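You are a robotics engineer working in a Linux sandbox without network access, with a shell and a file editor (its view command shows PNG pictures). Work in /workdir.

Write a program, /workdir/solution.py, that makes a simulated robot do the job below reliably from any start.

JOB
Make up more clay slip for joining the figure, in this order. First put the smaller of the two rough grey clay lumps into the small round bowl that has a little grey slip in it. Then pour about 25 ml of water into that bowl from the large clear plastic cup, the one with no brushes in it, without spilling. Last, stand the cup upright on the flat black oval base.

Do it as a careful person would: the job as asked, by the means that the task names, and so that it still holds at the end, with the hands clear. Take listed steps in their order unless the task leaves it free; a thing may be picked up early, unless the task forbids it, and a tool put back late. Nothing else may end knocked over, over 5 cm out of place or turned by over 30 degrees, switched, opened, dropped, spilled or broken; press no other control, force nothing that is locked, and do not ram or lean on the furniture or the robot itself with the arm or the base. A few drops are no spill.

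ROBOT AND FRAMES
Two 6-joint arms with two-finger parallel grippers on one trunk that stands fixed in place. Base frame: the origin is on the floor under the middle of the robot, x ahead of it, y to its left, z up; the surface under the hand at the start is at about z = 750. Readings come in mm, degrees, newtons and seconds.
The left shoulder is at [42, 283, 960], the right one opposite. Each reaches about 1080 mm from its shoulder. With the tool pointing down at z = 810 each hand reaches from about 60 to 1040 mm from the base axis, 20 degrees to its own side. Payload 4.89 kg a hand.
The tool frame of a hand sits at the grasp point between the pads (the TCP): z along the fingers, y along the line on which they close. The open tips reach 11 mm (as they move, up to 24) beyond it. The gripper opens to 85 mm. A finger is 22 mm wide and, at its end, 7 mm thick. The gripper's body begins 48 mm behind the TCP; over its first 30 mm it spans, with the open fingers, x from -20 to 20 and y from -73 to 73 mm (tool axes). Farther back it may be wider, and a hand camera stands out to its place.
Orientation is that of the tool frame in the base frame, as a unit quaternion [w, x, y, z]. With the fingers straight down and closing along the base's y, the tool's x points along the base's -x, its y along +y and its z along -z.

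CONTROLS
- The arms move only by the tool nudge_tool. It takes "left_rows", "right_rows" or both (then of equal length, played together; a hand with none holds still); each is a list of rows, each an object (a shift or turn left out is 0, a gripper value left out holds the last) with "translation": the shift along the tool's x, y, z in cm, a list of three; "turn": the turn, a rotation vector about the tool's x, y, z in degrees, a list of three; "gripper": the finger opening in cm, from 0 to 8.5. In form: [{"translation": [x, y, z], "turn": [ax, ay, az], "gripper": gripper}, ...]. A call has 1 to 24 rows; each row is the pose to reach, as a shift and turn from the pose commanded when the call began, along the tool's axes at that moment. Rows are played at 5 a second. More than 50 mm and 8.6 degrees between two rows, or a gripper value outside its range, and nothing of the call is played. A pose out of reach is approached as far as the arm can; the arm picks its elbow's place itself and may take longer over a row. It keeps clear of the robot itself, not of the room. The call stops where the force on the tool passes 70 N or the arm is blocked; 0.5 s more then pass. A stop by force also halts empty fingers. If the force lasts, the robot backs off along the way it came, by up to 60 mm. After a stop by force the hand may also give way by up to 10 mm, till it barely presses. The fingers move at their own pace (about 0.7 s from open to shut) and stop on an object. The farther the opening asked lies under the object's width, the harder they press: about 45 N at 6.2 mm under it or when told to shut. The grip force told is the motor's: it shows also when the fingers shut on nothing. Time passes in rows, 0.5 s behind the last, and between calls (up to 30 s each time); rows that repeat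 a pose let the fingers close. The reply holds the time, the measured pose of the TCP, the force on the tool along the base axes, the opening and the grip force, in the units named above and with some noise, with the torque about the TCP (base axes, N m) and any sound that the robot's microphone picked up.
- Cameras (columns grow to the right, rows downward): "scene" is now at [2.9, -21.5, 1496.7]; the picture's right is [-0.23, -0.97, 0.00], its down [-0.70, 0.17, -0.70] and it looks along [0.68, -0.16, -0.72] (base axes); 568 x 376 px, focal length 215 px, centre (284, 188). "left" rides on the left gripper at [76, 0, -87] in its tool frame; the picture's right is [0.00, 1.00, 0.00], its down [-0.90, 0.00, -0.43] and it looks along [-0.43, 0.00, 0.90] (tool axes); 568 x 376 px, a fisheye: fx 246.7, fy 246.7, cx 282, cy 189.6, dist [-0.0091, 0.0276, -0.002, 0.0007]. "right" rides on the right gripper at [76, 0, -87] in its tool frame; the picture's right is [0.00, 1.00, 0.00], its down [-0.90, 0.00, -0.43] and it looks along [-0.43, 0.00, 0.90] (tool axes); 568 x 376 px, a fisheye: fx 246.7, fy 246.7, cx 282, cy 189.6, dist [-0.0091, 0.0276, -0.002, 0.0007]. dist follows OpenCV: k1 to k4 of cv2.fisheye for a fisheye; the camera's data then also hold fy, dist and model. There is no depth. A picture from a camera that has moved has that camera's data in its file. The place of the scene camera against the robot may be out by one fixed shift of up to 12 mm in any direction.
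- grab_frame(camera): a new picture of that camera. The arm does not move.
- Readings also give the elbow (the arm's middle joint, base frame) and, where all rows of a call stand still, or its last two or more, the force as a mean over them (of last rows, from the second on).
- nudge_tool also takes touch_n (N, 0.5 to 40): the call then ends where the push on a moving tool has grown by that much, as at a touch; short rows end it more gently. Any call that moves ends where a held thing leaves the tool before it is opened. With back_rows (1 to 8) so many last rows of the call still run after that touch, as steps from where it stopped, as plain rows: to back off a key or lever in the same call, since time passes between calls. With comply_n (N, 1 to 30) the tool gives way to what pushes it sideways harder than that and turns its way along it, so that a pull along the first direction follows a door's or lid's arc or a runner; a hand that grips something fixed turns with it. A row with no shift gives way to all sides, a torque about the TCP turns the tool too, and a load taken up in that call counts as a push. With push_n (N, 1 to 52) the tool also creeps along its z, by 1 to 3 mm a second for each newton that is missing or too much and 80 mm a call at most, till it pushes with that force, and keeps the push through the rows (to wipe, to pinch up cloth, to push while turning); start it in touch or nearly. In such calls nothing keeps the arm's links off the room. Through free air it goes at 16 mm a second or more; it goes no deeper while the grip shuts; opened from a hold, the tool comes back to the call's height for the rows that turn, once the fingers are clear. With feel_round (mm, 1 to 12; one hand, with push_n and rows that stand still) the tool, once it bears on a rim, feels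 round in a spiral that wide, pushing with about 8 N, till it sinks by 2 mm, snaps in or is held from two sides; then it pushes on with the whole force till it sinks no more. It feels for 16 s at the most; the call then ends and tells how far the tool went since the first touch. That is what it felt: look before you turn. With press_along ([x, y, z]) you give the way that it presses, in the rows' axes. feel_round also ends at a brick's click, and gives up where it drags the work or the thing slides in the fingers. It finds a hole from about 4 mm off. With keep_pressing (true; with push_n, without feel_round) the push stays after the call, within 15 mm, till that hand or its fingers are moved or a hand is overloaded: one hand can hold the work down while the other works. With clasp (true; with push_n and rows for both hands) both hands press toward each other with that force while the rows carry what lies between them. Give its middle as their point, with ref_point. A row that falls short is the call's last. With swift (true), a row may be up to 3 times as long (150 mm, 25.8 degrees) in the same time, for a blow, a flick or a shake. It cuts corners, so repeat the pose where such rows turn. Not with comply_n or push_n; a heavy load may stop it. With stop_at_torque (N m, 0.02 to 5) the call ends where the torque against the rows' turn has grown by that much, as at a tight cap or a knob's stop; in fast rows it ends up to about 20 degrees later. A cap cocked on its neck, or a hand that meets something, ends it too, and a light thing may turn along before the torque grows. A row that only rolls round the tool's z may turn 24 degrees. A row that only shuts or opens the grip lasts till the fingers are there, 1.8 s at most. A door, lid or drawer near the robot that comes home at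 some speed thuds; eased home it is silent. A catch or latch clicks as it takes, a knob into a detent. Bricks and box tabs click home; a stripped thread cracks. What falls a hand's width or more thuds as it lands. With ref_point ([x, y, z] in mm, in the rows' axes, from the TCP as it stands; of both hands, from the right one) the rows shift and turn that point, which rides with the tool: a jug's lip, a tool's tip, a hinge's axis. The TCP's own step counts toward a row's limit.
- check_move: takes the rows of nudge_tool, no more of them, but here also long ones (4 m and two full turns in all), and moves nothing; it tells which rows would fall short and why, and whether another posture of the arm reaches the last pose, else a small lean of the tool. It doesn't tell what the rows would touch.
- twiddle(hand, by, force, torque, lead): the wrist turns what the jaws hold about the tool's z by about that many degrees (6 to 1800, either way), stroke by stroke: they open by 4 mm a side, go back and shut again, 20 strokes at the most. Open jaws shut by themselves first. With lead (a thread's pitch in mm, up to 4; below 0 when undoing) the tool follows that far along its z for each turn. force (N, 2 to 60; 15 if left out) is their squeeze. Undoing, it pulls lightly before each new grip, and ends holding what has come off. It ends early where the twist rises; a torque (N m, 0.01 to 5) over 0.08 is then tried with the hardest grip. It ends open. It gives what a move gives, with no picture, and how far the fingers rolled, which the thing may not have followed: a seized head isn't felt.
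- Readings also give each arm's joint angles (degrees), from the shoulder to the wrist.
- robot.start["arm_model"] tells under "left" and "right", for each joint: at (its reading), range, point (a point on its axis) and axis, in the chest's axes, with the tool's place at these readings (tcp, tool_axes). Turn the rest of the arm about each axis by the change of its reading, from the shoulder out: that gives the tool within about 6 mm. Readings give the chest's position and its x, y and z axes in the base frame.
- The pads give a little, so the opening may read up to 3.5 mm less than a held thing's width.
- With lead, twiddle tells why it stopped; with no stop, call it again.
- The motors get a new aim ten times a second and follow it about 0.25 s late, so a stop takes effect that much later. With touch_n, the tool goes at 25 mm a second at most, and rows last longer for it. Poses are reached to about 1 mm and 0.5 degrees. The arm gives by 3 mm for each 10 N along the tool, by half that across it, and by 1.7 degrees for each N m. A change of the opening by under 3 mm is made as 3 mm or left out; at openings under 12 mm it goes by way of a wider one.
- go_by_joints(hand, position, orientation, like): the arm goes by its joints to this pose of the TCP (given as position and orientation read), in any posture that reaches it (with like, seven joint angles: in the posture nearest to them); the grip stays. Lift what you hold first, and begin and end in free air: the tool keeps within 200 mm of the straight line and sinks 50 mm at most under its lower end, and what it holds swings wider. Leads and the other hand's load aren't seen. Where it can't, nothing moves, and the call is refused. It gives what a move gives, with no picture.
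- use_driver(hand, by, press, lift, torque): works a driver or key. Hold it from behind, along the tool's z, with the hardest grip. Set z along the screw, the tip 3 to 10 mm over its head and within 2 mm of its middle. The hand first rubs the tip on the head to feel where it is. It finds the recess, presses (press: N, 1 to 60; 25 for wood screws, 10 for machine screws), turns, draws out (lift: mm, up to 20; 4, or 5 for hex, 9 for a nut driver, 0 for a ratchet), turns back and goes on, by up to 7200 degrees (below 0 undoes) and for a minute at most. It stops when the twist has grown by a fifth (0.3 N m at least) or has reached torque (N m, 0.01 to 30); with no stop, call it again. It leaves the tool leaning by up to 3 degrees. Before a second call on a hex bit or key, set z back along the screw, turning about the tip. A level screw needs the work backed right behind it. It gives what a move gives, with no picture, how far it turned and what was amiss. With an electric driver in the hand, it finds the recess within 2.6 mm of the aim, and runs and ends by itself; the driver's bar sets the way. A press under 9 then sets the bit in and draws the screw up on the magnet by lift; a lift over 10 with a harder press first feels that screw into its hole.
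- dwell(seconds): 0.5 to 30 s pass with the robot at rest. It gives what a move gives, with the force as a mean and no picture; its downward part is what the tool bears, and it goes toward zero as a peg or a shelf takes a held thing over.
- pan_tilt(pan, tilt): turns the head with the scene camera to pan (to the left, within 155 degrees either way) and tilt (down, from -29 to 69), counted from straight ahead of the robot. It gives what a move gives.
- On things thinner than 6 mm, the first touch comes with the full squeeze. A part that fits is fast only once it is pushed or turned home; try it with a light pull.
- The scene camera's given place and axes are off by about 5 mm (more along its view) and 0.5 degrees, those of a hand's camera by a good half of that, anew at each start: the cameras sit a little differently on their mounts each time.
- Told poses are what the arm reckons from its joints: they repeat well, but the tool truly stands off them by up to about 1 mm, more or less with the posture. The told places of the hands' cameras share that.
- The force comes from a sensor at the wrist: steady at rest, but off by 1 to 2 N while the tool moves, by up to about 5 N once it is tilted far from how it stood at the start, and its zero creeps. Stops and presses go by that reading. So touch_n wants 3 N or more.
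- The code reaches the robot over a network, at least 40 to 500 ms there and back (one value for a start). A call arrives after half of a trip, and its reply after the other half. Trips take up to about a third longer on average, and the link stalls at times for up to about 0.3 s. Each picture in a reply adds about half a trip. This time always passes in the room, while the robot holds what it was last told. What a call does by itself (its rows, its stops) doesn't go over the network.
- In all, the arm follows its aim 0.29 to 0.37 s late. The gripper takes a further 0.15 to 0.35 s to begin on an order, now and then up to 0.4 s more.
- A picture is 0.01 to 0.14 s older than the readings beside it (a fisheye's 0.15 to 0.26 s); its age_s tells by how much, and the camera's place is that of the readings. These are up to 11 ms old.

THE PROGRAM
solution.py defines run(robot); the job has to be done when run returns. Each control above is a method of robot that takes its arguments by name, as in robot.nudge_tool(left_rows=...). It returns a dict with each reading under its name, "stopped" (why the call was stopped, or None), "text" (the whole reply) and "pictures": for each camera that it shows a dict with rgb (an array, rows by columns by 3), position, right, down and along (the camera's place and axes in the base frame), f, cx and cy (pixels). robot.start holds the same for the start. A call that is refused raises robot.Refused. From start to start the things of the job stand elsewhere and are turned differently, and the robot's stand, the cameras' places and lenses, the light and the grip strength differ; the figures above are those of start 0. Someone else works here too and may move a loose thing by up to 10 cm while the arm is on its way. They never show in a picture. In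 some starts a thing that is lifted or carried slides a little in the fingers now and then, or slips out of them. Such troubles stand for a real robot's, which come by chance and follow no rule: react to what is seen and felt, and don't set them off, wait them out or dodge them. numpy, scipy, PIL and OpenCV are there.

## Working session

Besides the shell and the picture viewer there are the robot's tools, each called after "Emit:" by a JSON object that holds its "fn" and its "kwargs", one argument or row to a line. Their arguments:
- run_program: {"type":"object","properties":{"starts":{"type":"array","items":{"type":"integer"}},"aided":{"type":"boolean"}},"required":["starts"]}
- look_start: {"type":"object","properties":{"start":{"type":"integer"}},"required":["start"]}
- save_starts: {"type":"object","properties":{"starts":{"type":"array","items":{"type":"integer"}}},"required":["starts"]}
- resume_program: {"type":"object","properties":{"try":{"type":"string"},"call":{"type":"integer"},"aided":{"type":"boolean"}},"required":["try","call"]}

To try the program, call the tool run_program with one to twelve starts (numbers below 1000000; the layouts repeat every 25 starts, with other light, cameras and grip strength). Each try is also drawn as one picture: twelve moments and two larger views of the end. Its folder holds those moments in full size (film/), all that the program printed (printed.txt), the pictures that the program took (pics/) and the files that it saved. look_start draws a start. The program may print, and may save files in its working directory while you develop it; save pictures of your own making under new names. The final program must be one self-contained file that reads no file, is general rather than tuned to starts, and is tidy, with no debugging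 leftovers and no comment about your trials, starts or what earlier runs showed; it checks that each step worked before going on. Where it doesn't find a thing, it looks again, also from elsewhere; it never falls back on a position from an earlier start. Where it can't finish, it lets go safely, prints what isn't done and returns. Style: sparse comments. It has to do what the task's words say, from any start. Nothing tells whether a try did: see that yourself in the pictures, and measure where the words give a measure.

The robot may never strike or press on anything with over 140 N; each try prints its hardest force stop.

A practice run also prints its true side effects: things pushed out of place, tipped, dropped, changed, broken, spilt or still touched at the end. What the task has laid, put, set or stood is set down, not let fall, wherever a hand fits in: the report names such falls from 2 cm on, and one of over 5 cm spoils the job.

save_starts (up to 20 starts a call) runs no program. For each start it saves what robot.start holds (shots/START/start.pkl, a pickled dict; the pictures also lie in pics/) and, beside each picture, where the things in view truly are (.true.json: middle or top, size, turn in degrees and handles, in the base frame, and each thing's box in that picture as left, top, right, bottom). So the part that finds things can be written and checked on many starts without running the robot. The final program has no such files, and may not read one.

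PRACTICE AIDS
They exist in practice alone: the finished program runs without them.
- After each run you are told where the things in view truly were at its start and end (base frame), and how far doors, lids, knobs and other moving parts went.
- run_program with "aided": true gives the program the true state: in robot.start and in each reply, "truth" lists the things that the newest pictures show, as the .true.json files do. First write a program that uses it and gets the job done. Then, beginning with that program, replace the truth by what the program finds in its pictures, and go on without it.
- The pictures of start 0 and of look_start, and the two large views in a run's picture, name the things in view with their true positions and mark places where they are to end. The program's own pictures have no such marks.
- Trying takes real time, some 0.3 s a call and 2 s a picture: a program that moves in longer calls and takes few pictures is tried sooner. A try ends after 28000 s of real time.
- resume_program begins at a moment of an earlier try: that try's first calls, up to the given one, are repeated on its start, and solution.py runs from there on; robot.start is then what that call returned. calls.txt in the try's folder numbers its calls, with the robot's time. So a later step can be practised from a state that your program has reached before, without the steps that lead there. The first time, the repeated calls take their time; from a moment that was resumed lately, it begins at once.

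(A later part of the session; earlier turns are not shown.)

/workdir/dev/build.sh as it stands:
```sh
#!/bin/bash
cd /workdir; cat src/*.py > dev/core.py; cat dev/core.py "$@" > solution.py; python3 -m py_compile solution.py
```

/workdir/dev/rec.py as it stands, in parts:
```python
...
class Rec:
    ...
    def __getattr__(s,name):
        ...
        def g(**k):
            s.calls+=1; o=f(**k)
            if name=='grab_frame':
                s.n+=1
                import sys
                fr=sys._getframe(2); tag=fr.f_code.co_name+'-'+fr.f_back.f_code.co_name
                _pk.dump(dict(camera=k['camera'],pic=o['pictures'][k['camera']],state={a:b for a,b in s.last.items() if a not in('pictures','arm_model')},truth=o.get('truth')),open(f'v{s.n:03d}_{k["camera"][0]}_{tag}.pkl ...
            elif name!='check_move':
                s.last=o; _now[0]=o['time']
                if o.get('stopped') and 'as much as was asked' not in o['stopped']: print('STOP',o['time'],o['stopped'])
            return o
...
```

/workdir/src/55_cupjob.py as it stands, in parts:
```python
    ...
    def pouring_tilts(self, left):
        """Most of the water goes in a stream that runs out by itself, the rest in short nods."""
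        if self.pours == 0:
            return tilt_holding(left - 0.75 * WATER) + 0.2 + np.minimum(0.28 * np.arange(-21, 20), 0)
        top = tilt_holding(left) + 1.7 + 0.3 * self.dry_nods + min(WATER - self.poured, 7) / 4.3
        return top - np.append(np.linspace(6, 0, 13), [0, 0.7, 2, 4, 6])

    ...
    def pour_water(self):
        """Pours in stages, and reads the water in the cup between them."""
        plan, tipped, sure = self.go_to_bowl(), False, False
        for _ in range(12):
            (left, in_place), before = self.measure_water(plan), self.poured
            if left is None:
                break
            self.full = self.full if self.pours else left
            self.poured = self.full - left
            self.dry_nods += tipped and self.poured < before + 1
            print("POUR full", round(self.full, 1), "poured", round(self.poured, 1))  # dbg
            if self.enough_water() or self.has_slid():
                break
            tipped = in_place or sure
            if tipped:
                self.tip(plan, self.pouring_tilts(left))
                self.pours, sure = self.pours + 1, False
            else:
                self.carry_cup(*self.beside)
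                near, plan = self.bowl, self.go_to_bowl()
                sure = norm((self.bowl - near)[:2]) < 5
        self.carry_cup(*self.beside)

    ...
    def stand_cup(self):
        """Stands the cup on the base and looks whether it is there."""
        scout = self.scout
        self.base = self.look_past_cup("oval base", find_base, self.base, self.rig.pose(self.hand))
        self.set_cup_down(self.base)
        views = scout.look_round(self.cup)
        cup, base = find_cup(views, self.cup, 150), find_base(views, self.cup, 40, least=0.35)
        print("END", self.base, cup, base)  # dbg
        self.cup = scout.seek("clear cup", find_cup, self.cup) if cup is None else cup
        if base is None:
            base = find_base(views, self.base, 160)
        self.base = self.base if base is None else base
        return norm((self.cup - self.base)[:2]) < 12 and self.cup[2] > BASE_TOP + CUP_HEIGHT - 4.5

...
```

Emit:
{"fn": "run_program", "kwargs": {
  "starts": [27,31,8,9,10,12]
}}

```text
start 27: the program ran to its end; ended at 263 s after 136 calls; force stops 0; side effects: none; picture: runs/043_start27/film.png
truly, at the start (base frame, mm): small clay lump middle [632.0, 72.0, 820.0]; slip bowl middle [593.0, 276.0, 770.0], turned -90.0 degrees; clear water cup middle [780.0, -148.0, 804.0], turned -142.0 degrees; black oval base middle [344.0, -139.0, 754.0], turned 43.0 degrees; spray button middle [635.0, -141.0, 876.0], slid to -0.0 (shut 0.0, open 6.0); small spray bottle middle [635.0, -141.0, 807.0], turned -90.0 degrees; clay-crusted tub middle [600.0, 426.0, 812.0], turned -50.0 degrees; lid middle [776.0, 477.0, 835.0], turned -50.0 degrees; pink smoothing stick middle [619.0, -55.0, 752.0], turned -149.0 degrees; lid middle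 [721.0, 553.0, 831.0], turned -90.0 degrees; lid middle [658.0, 414.0, 764.0], turned -16.0 degrees; yellow paint pot middle [662.0, 436.0, 764.0], turned -16.0 degrees; paint-stained tissue middle [638.0, -228.0, 751.0], its own corners [[538.0, -237.0, 750.0], [573.0, -305.0, 751.0], [738.0, -220.0, 751.0], [704.0, -152.0, 751.0]], 100% lying open; blue ball tool middle [646.0, 379.0, 756.0], turned 176.0 degrees; blue hook tool middle [691.0, -56.0, 754.0], turned -127.0 degrees; clay rabbit charm middle [649.0, -328.0, 809.0], turned -118.0 degrees
truly, at the end (base frame, mm): small clay lump middle [593.0, 277.0, 764.0]; slip bowl middle [593.0, 276.0, 770.0], turned -90.0 degrees; clear water cup middle [343.0, -138.0, 813.0], turned -58.0 degrees; black oval base middle [344.0, -139.0, 754.0], turned 43.0 degrees; spray button middle [635.0, -141.0, 876.0], slid to -0.0 (shut 0.0, open 6.0); small spray bottle middle [635.0, -141.0, 807.0], turned -90.0 degrees; pink smoothing stick middle [619.0, -55.0, 752.0], turned -149.0 degrees; paint-stained tissue middle [638.0, -228.0, 751.0], its own corners [[538.0, -237.0, 750.0], [573.0, -305.0, 751.0], [738.0, -220.0, 751.0], [704.0, -152.0, 751.0]], 100% lying open; clay rabbit charm middle [649.0, -328.0, 809.0], turned -118.0 degrees; grey tissue middle [652.0, -243.0, 750.0], its own corners [[543.0, -273.0, 750.0], [597.0, -342.0, 750.0], [761.0, -213.0, 750.0], [706.0, -144.0, 750.0]], 100% lying open; small split ring middle [613.0, -358.0, 799.0], turned -90.0 degrees; blue hook tool middle [691.0, -56.0, 754.0], turned -127.0 degrees; turntable plate middle [686.0, 115.0, 804.0], turned to 0.1 degrees (shut 0.0, open 360.0); clay cat charm middle [690.0, -354.0, 809.0], turned -85.0 degrees; white plastic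 spoon middle [615.0, 850.0, 751.0], turned -90.0 degrees; big clay lump middle [702.0, 157.0, 821.0]
truly, parts that move: spray button slides from 0 (shut) to 6 (open) mm: -0 at the start, -0 to -0 on the way, -0 at the end; turntable plate turns from 0 (shut) to 360 (open) degrees: -0 at the start, -0 to 0.4 on the way, 0.1 at the end
POUR full 99.9 poured 0.0
POUR full 99.9 poured 17.0
POUR full 99.9 poured 27.2
END [ 342.7  -139.55  759.  ] [ 342.61 -138.6   867.22] [ 342.77 -139.18  759.  ]
Done: the lump and 27 ml of water are in the bowl, the cup is on the base.

start 31: the program ran to its end; ended at 268 s after 131 calls; force stops 0; side effects: none; picture: runs/043_start31/film.png
truly, at the start (base frame, mm): small clay lump middle [682.0, 72.0, 820.0]; slip bowl middle [643.0, 276.0, 770.0], turned -90.0 degrees; clear water cup middle [830.0, -148.0, 804.0], turned -142.0 degrees; black oval base middle [466.0, 159.0, 754.0], turned 144.0 degrees; spray button middle [685.0, -141.0, 876.0], slid to -0.0 (shut 0.0, open 6.0); clay-crusted tub middle [650.0, 426.0, 812.0], turned -50.0 degrees; small spray bottle middle [685.0, -141.0, 807.0], turned -90.0 degrees; cream plastic smoother middle [622.0, 340.0, 751.0], turned -6.0 degrees; lid middle [708.0, 414.0, 764.0], turned -16.0 degrees; clay rabbit charm middle [699.0, -328.0, 809.0], turned -118.0 degrees; yellow paint pot middle [712.0, 436.0, 764.0], turned -16.0 degrees; lid middle [771.0, 553.0, 831.0], turned -90.0 degrees; blue ball tool middle [696.0, 379.0, 756.0], turned 176.0 degrees; small split ring middle [663.0, -358.0, 799.0], turned -90.0 degrees; blue paint tube middle [698.0, 322.0, 761.0], turned -36.0 degrees; pink smoothing stick middle [669.0, -55.0, 752.0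], turned -149.0 degrees
truly, at the end (base frame, mm): small clay lump middle [648.0, 279.0, 764.0]; slip bowl middle [643.0, 276.0, 770.0], turned -90.0 degrees; clear water cup middle [465.0, 159.0, 813.0], turned -8.0 degrees; black oval base middle [466.0, 159.0, 754.0], turned 144.0 degrees; turntable plate middle [736.0, 115.0, 804.0], turned to -0.3 degrees (shut 0.0, open 360.0); big clay lump middle [752.0, 157.0, 821.0]; spray button middle [685.0, -141.0, 876.0], slid to -0.0 (shut 0.0, open 6.0); pink smoothing stick middle [669.0, -55.0, 752.0], turned -149.0 degrees; small spray bottle middle [685.0, -141.0, 807.0], turned -90.0 degrees; cream plastic smoother middle [622.0, 340.0, 751.0], turned -6.0 degrees; grey wooden stick middle [725.0, 272.0, 754.0], turned -26.0 degrees; blue hook tool middle [741.0, -56.0, 754.0], turned -127.0 degrees; blue paint tube middle [698.0, 322.0, 761.0], turned -36.0 degrees; clay-crusted tub middle [650.0, 426.0, 812.0], turned -50.0 degrees; blue ball tool middle [696.0, 379.0, 756.0], turned 176.0 degrees; lid middle [708.0, 414.0, 764.0], turned -16.0 degrees
truly, parts that move: spray button slides from 0 (shut) to 6 (open) mm: -0 at the start, -0 to -0 on the way, -0 at the end; turntable plate turns from 0 (shut) to 360 (open) degrees: -0 at the start, -0.3 to 0.7 on the way, -0.3 at the end
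POUR full 111.4 poured 0.0
POUR full 111.4 poured 17.6
POUR full 111.4 poured 24.7
END [464.33 160.31 759.  ] [465.6  160.03 867.23] [466.22 159.03 759.  ]
Done: the lump and 25 ml of water are in the bowl, the cup is on the base.

start 8: the program ran to its end; ended at 233 s after 124 calls; force stops 0; side effects: none; picture: runs/043_start8/film.png
truly, at the start (base frame, mm): small clay lump middle [632.0, 72.0, 820.0]; slip bowl middle [593.0, 276.0, 770.0], turned -90.0 degrees; clear water cup middle [780.0, -148.0, 804.0], turned -142.0 degrees; black oval base middle [419.0, -131.0, 754.0], turned -95.0 degrees; spray button middle [635.0, -141.0, 876.0], slid to -0.0 (shut 0.0, open 6.0); small spray bottle middle [635.0, -141.0, 807.0], turned -90.0 degrees; clay rabbit charm middle [649.0, -328.0, 809.0], turned -118.0 degrees; small split ring middle [613.0, -358.0, 799.0], turned -90.0 degrees; paint-stained tissue middle [638.0, -228.0, 751.0], its own corners [[538.0, -237.0, 750.0], [573.0, -305.0, 751.0], [738.0, -220.0, 751.0], [704.0, -152.0, 751.0]], 100% lying open; grey tissue middle [652.0, -243.0, 750.0], its own corners [[543.0, -273.0, 750.0], [597.0, -342.0, 750.0], [761.0, -213.0, 750.0], [706.0, -144.0, 750.0]], 100% lying open; pink smoothing stick middle [619.0, -55.0, 752.0], turned -149.0 degrees; clay cat charm middle [690.0, -354.0, 809.0], turned -85.0 degrees; big clay lump middle [702.0, 157.0, 821.0]; blue hook tool middle [691.0, -56.0, 754.0], turned -127.0 degrees; clay bear charm middle [742.0, -355.0, 808.0], turned -77.0 degrees; clay-crusted tub middle [600.0, 426.0, 812.0], turned -50.0 degrees
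truly, at the end (base frame, mm): small clay lump middle [593.0, 277.0, 764.0]; slip bowl middle [593.0, 277.0, 770.0], turned -90.0 degrees; clear water cup middle [419.0, -131.0, 813.0], turned -54.0 degrees; black oval base middle [419.0, -131.0, 754.0], turned -95.0 degrees; spray button middle [635.0, -141.0, 876.0], slid to -0.0 (shut 0.0, open 6.0); small spray bottle middle [635.0, -141.0, 807.0], turned -90.0 degrees; pink smoothing stick middle [619.0, -55.0, 752.0], turned -149.0 degrees; paint-stained tissue middle [638.0, -228.0, 751.0], its own corners [[538.0, -237.0, 750.0], [573.0, -305.0, 751.0], [738.0, -220.0, 751.0], [704.0, -152.0, 751.0]], 100% lying open; grey tissue middle [652.0, -243.0, 750.0], its own corners [[543.0, -273.0, 750.0], [597.0, -342.0, 750.0], [761.0, -213.0, 750.0], [706.0, -144.0, 750.0]], 100% lying open; clay rabbit charm middle [649.0, -328.0, 809.0], turned -118.0 degrees; blue hook tool middle [691.0, -56.0, 754.0], turned -127.0 degrees; small split ring middle [613.0, -358.0, 799.0], turned -90.0 degrees; turntable plate middle [686.0, 115.0, 804.0], turned to -0.0 degrees (shut 0.0, open 360.0); clay cat charm middle [690.0, -354.0, 809.0], turned -85.0 degrees; big clay lump middle [702.0, 157.0, 821.0]; clay bear charm middle [742.0, -355.0, 808.0], turned -77.0 degrees
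truly, parts that move: spray button slides from 0 (shut) to 6 (open) mm: -0 at the start, -0 to -0 on the way, -0 at the end; turntable plate turns from 0 (shut) to 360 (open) degrees: -0 at the start, -0 to 0.1 on the way, -0 at the end
POUR full 119.5 poured 0.0
POUR full 119.5 poured 20.8
POUR full 119.5 poured 26.9
END [ 419.67 -130.29  759.  ] [ 420.21 -130.84  867.75] [ 420.19 -131.    759.  ]
Done: the lump and 27 ml of water are in the bowl, the cup is on the base.

start 9: the program ran to its end; ended at 275 s after 137 calls; force stops 0; side effects: none; picture: runs/043_start9/film.png
truly, at the start (base frame, mm): small clay lump middle [732.0, 22.0, 820.0]; slip bowl middle [693.0, 226.0, 770.0], turned -90.0 degrees; clear water cup middle [880.0, -198.0, 804.0], turned -142.0 degrees; black oval base middle [440.0, 34.0, 754.0], turned -124.0 degrees; clay-crusted tub middle [700.0, 376.0, 812.0], turned -50.0 degrees; spray button middle [735.0, -191.0, 876.0], slid to -0.0 (shut 0.0, open 6.0); lid middle [821.0, 503.0, 831.0], turned -90.0 degrees; yellow paint pot middle [762.0, 386.0, 764.0], turned -16.0 degrees; lid middle [758.0, 364.0, 764.0], turned -16.0 degrees; cream plastic smoother middle [672.0, 290.0, 751.0], turned -6.0 degrees; blue ball tool middle [746.0, 329.0, 756.0], turned 176.0 degrees; lid middle [876.0, 427.0, 835.0], turned -50.0 degrees; white glue bottle middle [821.0, 503.0, 794.0], turned -90.0 degrees; blue paint tube middle [748.0, 272.0, 761.0], turned -36.0 degrees; rhinestone sticker sheet middle [825.0, 466.0, 750.0], turned -90.0 degrees; gesso jar middle [875.0, 427.0, 796.0], turned -50.0 degrees
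truly, at the end (base frame, mm): small clay lump middle [691.0, 224.0, 764.0]; slip bowl middle [693.0, 226.0, 770.0], turned -90.0 degrees; clear water cup middle [439.0, 33.0, 813.0], turned -32.0 degrees; black oval base middle [440.0, 34.0, 754.0], turned -124.0 degrees; spray button middle [735.0, -191.0, 876.0], slid to -0.0 (shut 0.0, open 6.0); small split ring middle [713.0, -408.0, 799.0], turned -90.0 degrees; pink smoothing stick middle [719.0, -105.0, 752.0], turned -149.0 degrees; small spray bottle middle [735.0, -191.0, 807.0], turned -90.0 degrees; clay rabbit charm middle [749.0, -378.0, 809.0], turned -118.0 degrees; turntable plate middle [786.0, 65.0, 804.0], turned to 0.3 degrees (shut 0.0, open 360.0); paint-stained foam tray middle [772.0, -512.0, 821.0], turned -94.0 degrees; big clay lump middle [802.0, 107.0, 821.0]; clay cat charm middle [790.0, -404.0, 809.0], turned -85.0 degrees; white turntable middle [786.0, 65.0, 772.0], turned -90.0 degrees; blue hook tool middle [791.0, -106.0, 754.0], turned -127.0 degrees; white drying plate middle [794.0, -457.0, 802.0], turned -90.0 degrees
truly, parts that move: spray button slides from 0 (shut) to 6 (open) mm: -0 at the start, -0 to -0 on the way, -0 at the end; turntable plate turns from 0 (shut) to 360 (open) degrees: -0 at the start, -0 to 0.3 on the way, 0.3 at the end
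STOP 85.1 stopped in row 4 (left hand): the held thing left the tool; the commanded pose is now the measured one
POUR full 84.5 poured 0.0
POUR full 84.5 poured 12.4
POUR full 84.5 poured 18.4
POUR full 84.5 poured 24.5
END [438.75  33.97 759.  ] [440.03  33.43 867.08] [440.08  34.06 759.  ]
Done: the lump and 25 ml of water are in the bowl, the cup is on the base.

start 10: the program ran to its end; ended at 266 s after 142 calls; force stops 0; side effects: none; picture: runs/043_start10/film.png
truly, at the start (base frame, mm): small clay lump middle [682.0, 22.0, 820.0]; slip bowl middle [643.0, 226.0, 770.0], turned -90.0 degrees; clear water cup middle [830.0, -198.0, 804.0], turned -142.0 degrees; black oval base middle [466.0, -252.0, 754.0], turned -100.0 degrees; spray button middle [685.0, -191.0, 876.0], slid to -0.0 (shut 0.0, open 6.0); clay-crusted tub middle [650.0, 376.0, 812.0], turned -50.0 degrees; cream plastic smoother middle [622.0, 290.0, 751.0], turned -6.0 degrees; clay rabbit charm middle [699.0, -378.0, 809.0], turned -118.0 degrees; small spray bottle middle [685.0, -191.0, 807.0], turned -90.0 degrees; small split ring middle [663.0, -408.0, 799.0], turned -90.0 degrees; blue paint tube middle [698.0, 272.0, 761.0], turned -36.0 degrees; big clay lump middle [752.0, 107.0, 821.0]; pink-tipped stick middle [716.0, 213.0, 754.0], turned -31.0 degrees; grey wooden stick middle [725.0, 222.0, 754.0], turned -26.0 degrees; blue ball tool middle [696.0, 329.0, 756.0], turned 176.0 degrees; lid middle [708.0, 364.0, 764.0], turned -16.0 degrees
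truly, at the end (base frame, mm): small clay lump middle [642.0, 227.0, 764.0]; slip bowl middle [643.0, 227.0, 770.0], turned -90.0 degrees; clear water cup middle [467.0, -252.0, 813.0], turned -76.0 degrees; black oval base middle [466.0, -252.0, 754.0], turned -100.0 degrees; small spray bottle middle [685.0, -191.0, 807.0], turned -90.0 degrees; clay rabbit charm middle [699.0, -378.0, 809.0], turned -118.0 degrees; small split ring middle [663.0, -408.0, 799.0], turned -90.0 degrees; paint-stained tissue middle [688.0, -278.0, 751.0], its own corners [[588.0, -287.0, 750.0], [623.0, -355.0, 751.0], [788.0, -270.0, 751.0], [754.0, -202.0, 751.0]], 100% lying open; grey tissue middle [702.0, -293.0, 750.0], its own corners [[593.0, -323.0, 750.0], [647.0, -392.0, 750.0], [811.0, -263.0, 750.0], [756.0, -194.0, 750.0]], 100% lying open; clay cat charm middle [740.0, -404.0, 809.0], turned -85.0 degrees; pink smoothing stick middle [669.0, -105.0, 752.0], turned -149.0 degrees; clay bear charm middle [792.0, -405.0, 808.0], turned -77.0 degrees; white drying plate middle [744.0, -457.0, 802.0], turned -90.0 degrees; blue hook tool middle [741.0, -106.0, 754.0], turned -127.0 degrees; paint-stained foam tray middle [722.0, -512.0, 821.0], turned -94.0 degrees; grey plastic dish middle [744.0, -457.0, 780.0], turned -90.0 degrees
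truly, parts that move: spray button slides from 0 (shut) to 6 (open) mm: -0 at the start, -0 to -0 on the way, -0 at the end; turntable plate turns from 0 (shut) to 360 (open) degrees: -0 at the start, -0.2 to -0 on the way, -0.2 at the end
POUR full 102.9 poured 0.0
POUR full 102.9 poured 22.8
POUR full 102.9 poured 26.8
END [ 465.66 -252.15  759.  ] [ 466.32 -251.51  867.15] [ 465.35 -252.36  759.  ]
Done: the lump and 27 ml of water are in the bowl, the cup is on the base.

start 12: the program ran to its end; ended at 301 s after 126 calls; force stops 0; side effects: none; picture: runs/043_start12/film.png
truly, at the start (base frame, mm): small clay lump middle [682.0, 72.0, 820.0]; slip bowl middle [643.0, 277.0, 770.0], turned -90.0 degrees; clear water cup middle [830.0, -148.0, 804.0], turned -142.0 degrees; black oval base middle [457.0, -104.0, 754.0], turned -152.0 degrees; spray button middle [685.0, -141.0, 876.0], slid to -0.0 (shut 0.0, open 6.0); small spray bottle middle [685.0, -141.0, 807.0], turned -90.0 degrees; clay rabbit charm middle [699.0, -328.0, 809.0], turned -118.0 degrees; small split ring middle [663.0, -358.0, 799.0], turned -90.0 degrees; paint-stained tissue middle [688.0, -228.0, 751.0], its own corners [[588.0, -237.0, 750.0], [623.0, -305.0, 751.0], [789.0, -219.0, 751.0], [754.0, -152.0, 751.0]], 100% lying open; grey tissue middle [702.0, -243.0, 750.0], its own corners [[593.0, -272.0, 750.0], [647.0, -342.0, 750.0], [811.0, -213.0, 750.0], [756.0, -144.0, 750.0]], 100% lying open; clay cat charm middle [740.0, -354.0, 809.0], turned -85.0 degrees; pink smoothing stick middle [669.0, -54.0, 752.0], turned -149.0 degrees; clay-crusted tub middle [650.0, 426.0, 812.0], turned -50.0 degrees; cream plastic smoother middle [622.0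, 340.0, 751.0], turned -6.0 degrees; clay bear charm middle [792.0, -355.0, 808.0], turned -77.0 degrees; white drying plate middle [744.0, -407.0, 802.0], turned -90.0 degrees
truly, at the end (base frame, mm): small clay lump middle [647.0, 277.0, 765.0]; slip bowl middle [643.0, 277.0, 770.0], turned -90.0 degrees; clear water cup middle [457.0, -102.0, 813.0], turned -58.0 degrees; black oval base middle [457.0, -104.0, 754.0], turned -152.0 degrees; spray button middle [685.0, -141.0, 876.0], slid to -0.0 (shut 0.0, open 6.0); small spray bottle middle [685.0, -141.0, 807.0], turned -90.0 degrees; pink smoothing stick middle [669.0, -54.0, 752.0], turned -149.0 degrees; paint-stained tissue middle [688.0, -228.0, 751.0], its own corners [[588.0, -237.0, 750.0], [623.0, -305.0, 751.0], [789.0, -219.0, 751.0], [754.0, -152.0, 751.0]], 100% lying open; blue hook tool middle [741.0, -56.0, 754.0], turned -127.0 degrees; grey tissue middle [702.0, -243.0, 750.0], its own corners [[593.0, -272.0, 750.0], [647.0, -342.0, 750.0], [811.0, -213.0, 750.0], [756.0, -144.0, 750.0]], 100% lying open; clay rabbit charm middle [699.0, -328.0, 809.0], turned -118.0 degrees; turntable plate middle [736.0, 115.0, 804.0], turned to 0.1 degrees (shut 0.0, open 360.0); small split ring middle [663.0, -358.0, 799.0], turned -90.0 degrees; big clay lump middle [752.0, 157.0, 821.0]; clay cat charm middle [740.0, -354.0, 809.0], turned -85.0 degrees; lid middle [905.0, -122.0, 822.0], turned -162.0 degrees
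truly, parts that move: spray button slides from 0 (shut) to 6 (open) mm: -0 at the start, -0 to -0 on the way, -0 at the end; turntable plate turns from 0 (shut) to 360 (open) degrees: -0 at the start, -0 to 0.7 on the way, 0.1 at the end
STOP 100.4 stopped in row 5 (left hand): the held thing left the tool; the commanded pose is now the measured one
POUR full 99.8 poured 0.0
POUR full 99.8 poured 19.7
POUR full 99.8 poured 26.8
END [ 456.1  -103.94  759.  ] [ 456.48 -102.04  866.86] [ 456.8  -103.85  759.  ]
Done: the lump and 27 ml of water are in the bowl, the cup is on the base.
```

```bash
cd /workdir; for s in 9 12; do grep -vE "watch|water|tilt" runs/043_start$s/log.txt | cut -c1-170; done; cat dev/t22.py
```

```text
53 checkpoint a 32
53 lump Lump(area=2337.5, middle=array([732.97,  23.43,   0.  ]), top=(832.7018737429015), narrow=(-148.83531635735585)) [((2.3), 'left', (-58.83531635735584)), ((-51.9),
73 match 0.77 2 -1
79 grip 55 55.1 0.1
81 grip 50 50.3 0.2
84 grip 45 45.6 0.2
85 STOP 85.1 stopped in row 4 (left hand): the held thing left the tool; the commanded pose is now the measured one
87 grip 40 40.8 3.0
94 carried None 40.8 2.1
94 bowl [693.23 226.82 790.01] [693.49 227.17 790.  ]
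98 release [693.  226.9 797.1] 40.8 2.5 46.97
111 in bowl [693.3  226.95 790.  ] 0.08
111 checkpoint b 54
121 grasp 12.5 right 15 [-87. -37.]
131 reach 3 False [ 0.08  0.79 -0.01] 0.94 [87.69  0.55]
134 reach 2 False [ 0.03 -0.08  0.19] 0.9 [88.48  0.5 ]
138 reach 0 False [0.13 0.22 0.46] 0.77 [90.05  0.38]
140 pinch 5.4 29.6
146 checkpoint c 76
156 past slip bowl [693.3  226.95 790.  ] [691.44 226.38 790.  ]
156 pour plan 6.85 ((130.65659407152452), 90, 12)
168 POUR full 84.5 poured 0.0
193 POUR full 84.5 poured 12.4
213 POUR full 84.5 poured 18.4
233 POUR full 84.5 poured 24.5
240 checkpoint d 119
244 past oval base [440.07  34.01 759.  ] [438.75  33.97 759.  ]
244 stand [438.75  33.97 759.  ] 24.82 125.14
252 down True [-0.38 -0.16  0.1 ] [0.2, 0.7, 0.5] 29.3
258 left [-0.86 -0.17  0.02] 0.85 [391.12   0.11]
274 END [438.75  33.97 759.  ] [440.03  33.43 867.08] [440.08  34.06 759.  ]
66 checkpoint a 32
66 lump Lump(area=2306.25, middle=array([683.9 ,  72.39,   0.  ]), top=(832.5577863250221), narrow=(-146.77200498547586)) [((3.3), 'left', (-68.77200498547586)), ((-55.9)
85 match 0.78 1 -1
93 grip 55 55.3 0.0
96 grip 50 50.3 0.0
98 grip 45 45.6 0.5
100 STOP 100.4 stopped in row 5 (left hand): the held thing left the tool; the commanded pose is now the measured one
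102 grip 40 40.8 0.1
105 grip 35 35.5 2.2
112 carried None 35.2 2.0
112 bowl [642.93 277.06 789.7 ] [643.53 277.07 790.  ]
118 release [643.2 277.1 796.5] 35.2 1.9 40.37
135 in bowl [643.04 277.02 790.  ] 0.09
135 checkpoint b 55
148 grasp 13.1 right 19 [-86. -36.]
160 reach 3 False [0.25 0.33 0.14] 0.97 [100.29   0.58]
164 reach 2 False [-0.01  0.    0.  ] 0.94 [103.47   0.62]
169 reach 0 False [0.24 0.02 0.57] 0.8 [105.9   0.4]
172 pinch 6.5 40.9
180 checkpoint c 77
191 past slip bowl [643.04 277.02 790.  ] [643.11 276.39 790.  ]
191 pour plan 6.89 ((125.05464699525038), 90, 12)
207 POUR full 99.8 poured 0.0
236 POUR full 99.8 poured 19.7
260 POUR full 99.8 poured 26.8
265 checkpoint d 109
269 past oval base [ 456.36 -103.59  759.  ] [ 456.1  -103.94  759.  ]
269 stand [ 456.1  -103.94  759.  ] 24.94 98.58
280 down True [-0.4  -0.11 -2.02] [-0.2, 1.4, 1.4] 39.7
287 left [0.26 1.37 0.15] 0.86 [394.77   0.35]
300 END [ 456.1  -103.94  759.  ] [ 456.48 -102.04  866.86] [ 456.8  -103.85  759.  ]
from off import *
import sys
ck=pickle.load(open(f'/workdir/runs/{sys.argv[1]}/ck_c.pkl','rb')); b=ck['job']['bowl']; j=job(sys.argv[1])
for h in HANDS: j.rig.mounts[h][:]=ck['mounts'][h]
ims=[]
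for p in sys.argv[2:]:
    r=pickle.load(open(p,'rb'))
    v=view(j,r); g=level_grid(b-[30,-10,0],TABLE,130,0.5).transpose(1,0,2)[::-1,::-1]
    im=v.lay(v.rgb,g)[0]; im=(255*(im/255)**0.7).astype(np.uint8)[...,::-1].copy(); cv2.putText(im,p.split('runs/')[1][:22],(5,15),0,0.5,(0,255,255)); ims.append(im)
while len(ims)%3: ims.append(ims[0]*0)
cv2.imwrite('/workdir/view/a.png',np.vstack([np.hstack(ims[i:i+3]) for i in range(0,len(ims),3)]))
```

View /workdir/runs/043_start9/film.png

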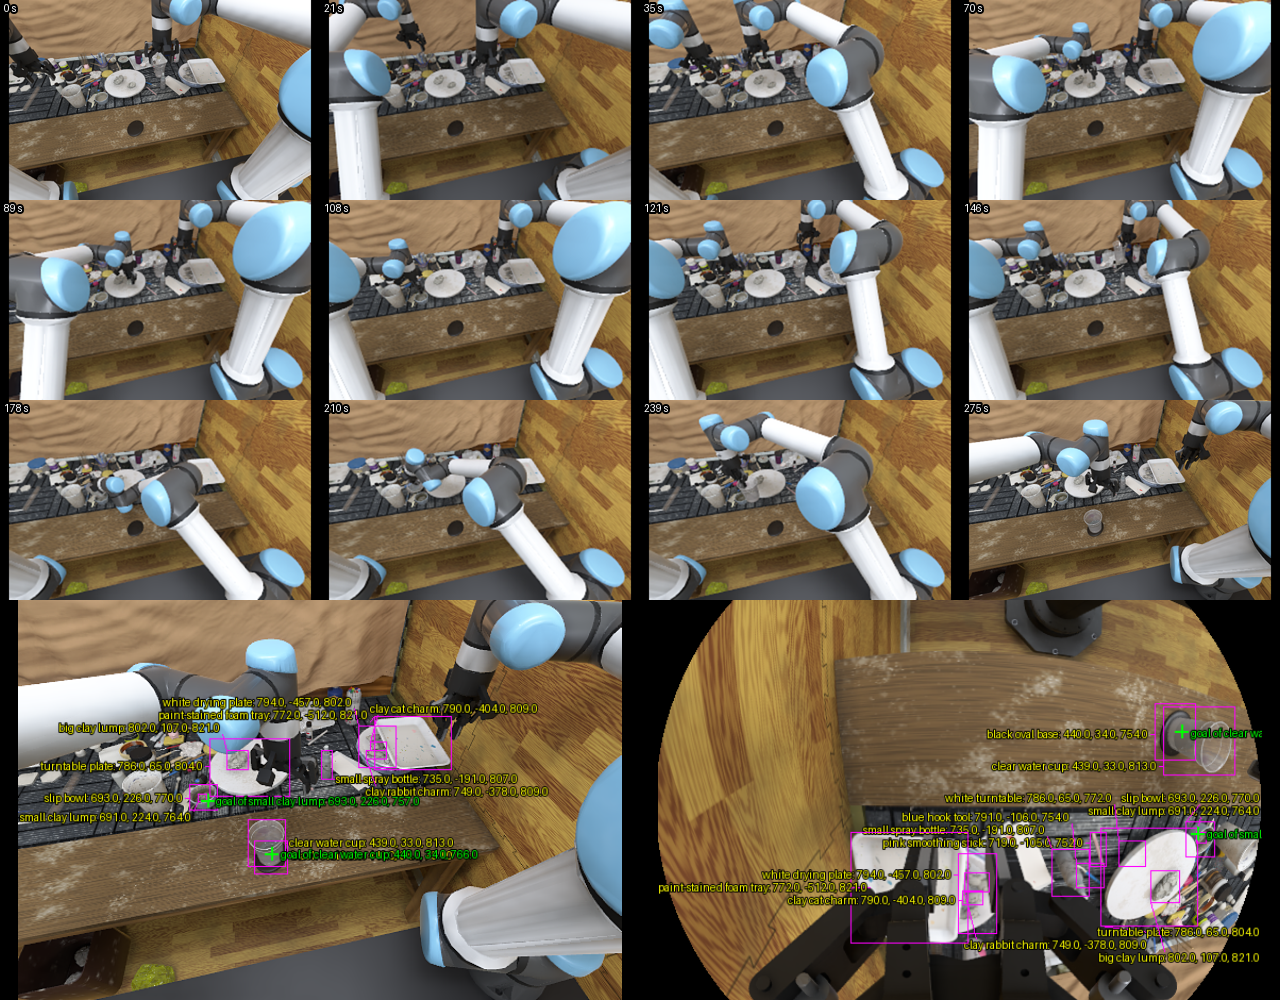

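```bash
cd /workdir && sed -i 's/tilt_holding(left) + 1.7 + 0.3/tilt_holding(left) + 1.45 + 0.3/' src/55_cupjob.py && sed -i 's/; seen, _, share = fit_cup(view, foot, np.eye(3), (foot, np.eye(3)), \[3, 3, 0.3, 0.05, 0.05\]); print("left".*# dbg/  # dbg/' src/55_cupjob.py && sed -i 's/print("POUR full"/print("pour full"/; s/print("END", self.base/print("end", self.base/' src/55_cupjob.py && sed -i "s/if o.get('stopped') and 'as much as was asked' not in o\['stopped'\]: print('STOP'/if o.get('stopped') and 'as much as was asked' not in o['stopped']: print('stop' if 'left the tool' in o['stopped'] else 'STOP'/" dev/rec.py && bash dev/build.sh dev/rec.py && grep -n "dbg" src/*.py | wc -l; df -h /workdir | tail -1; du -sh runs
```

```text
29
/dev/vda        252G  3.6G   78G   5% /
2.1G	runs
```

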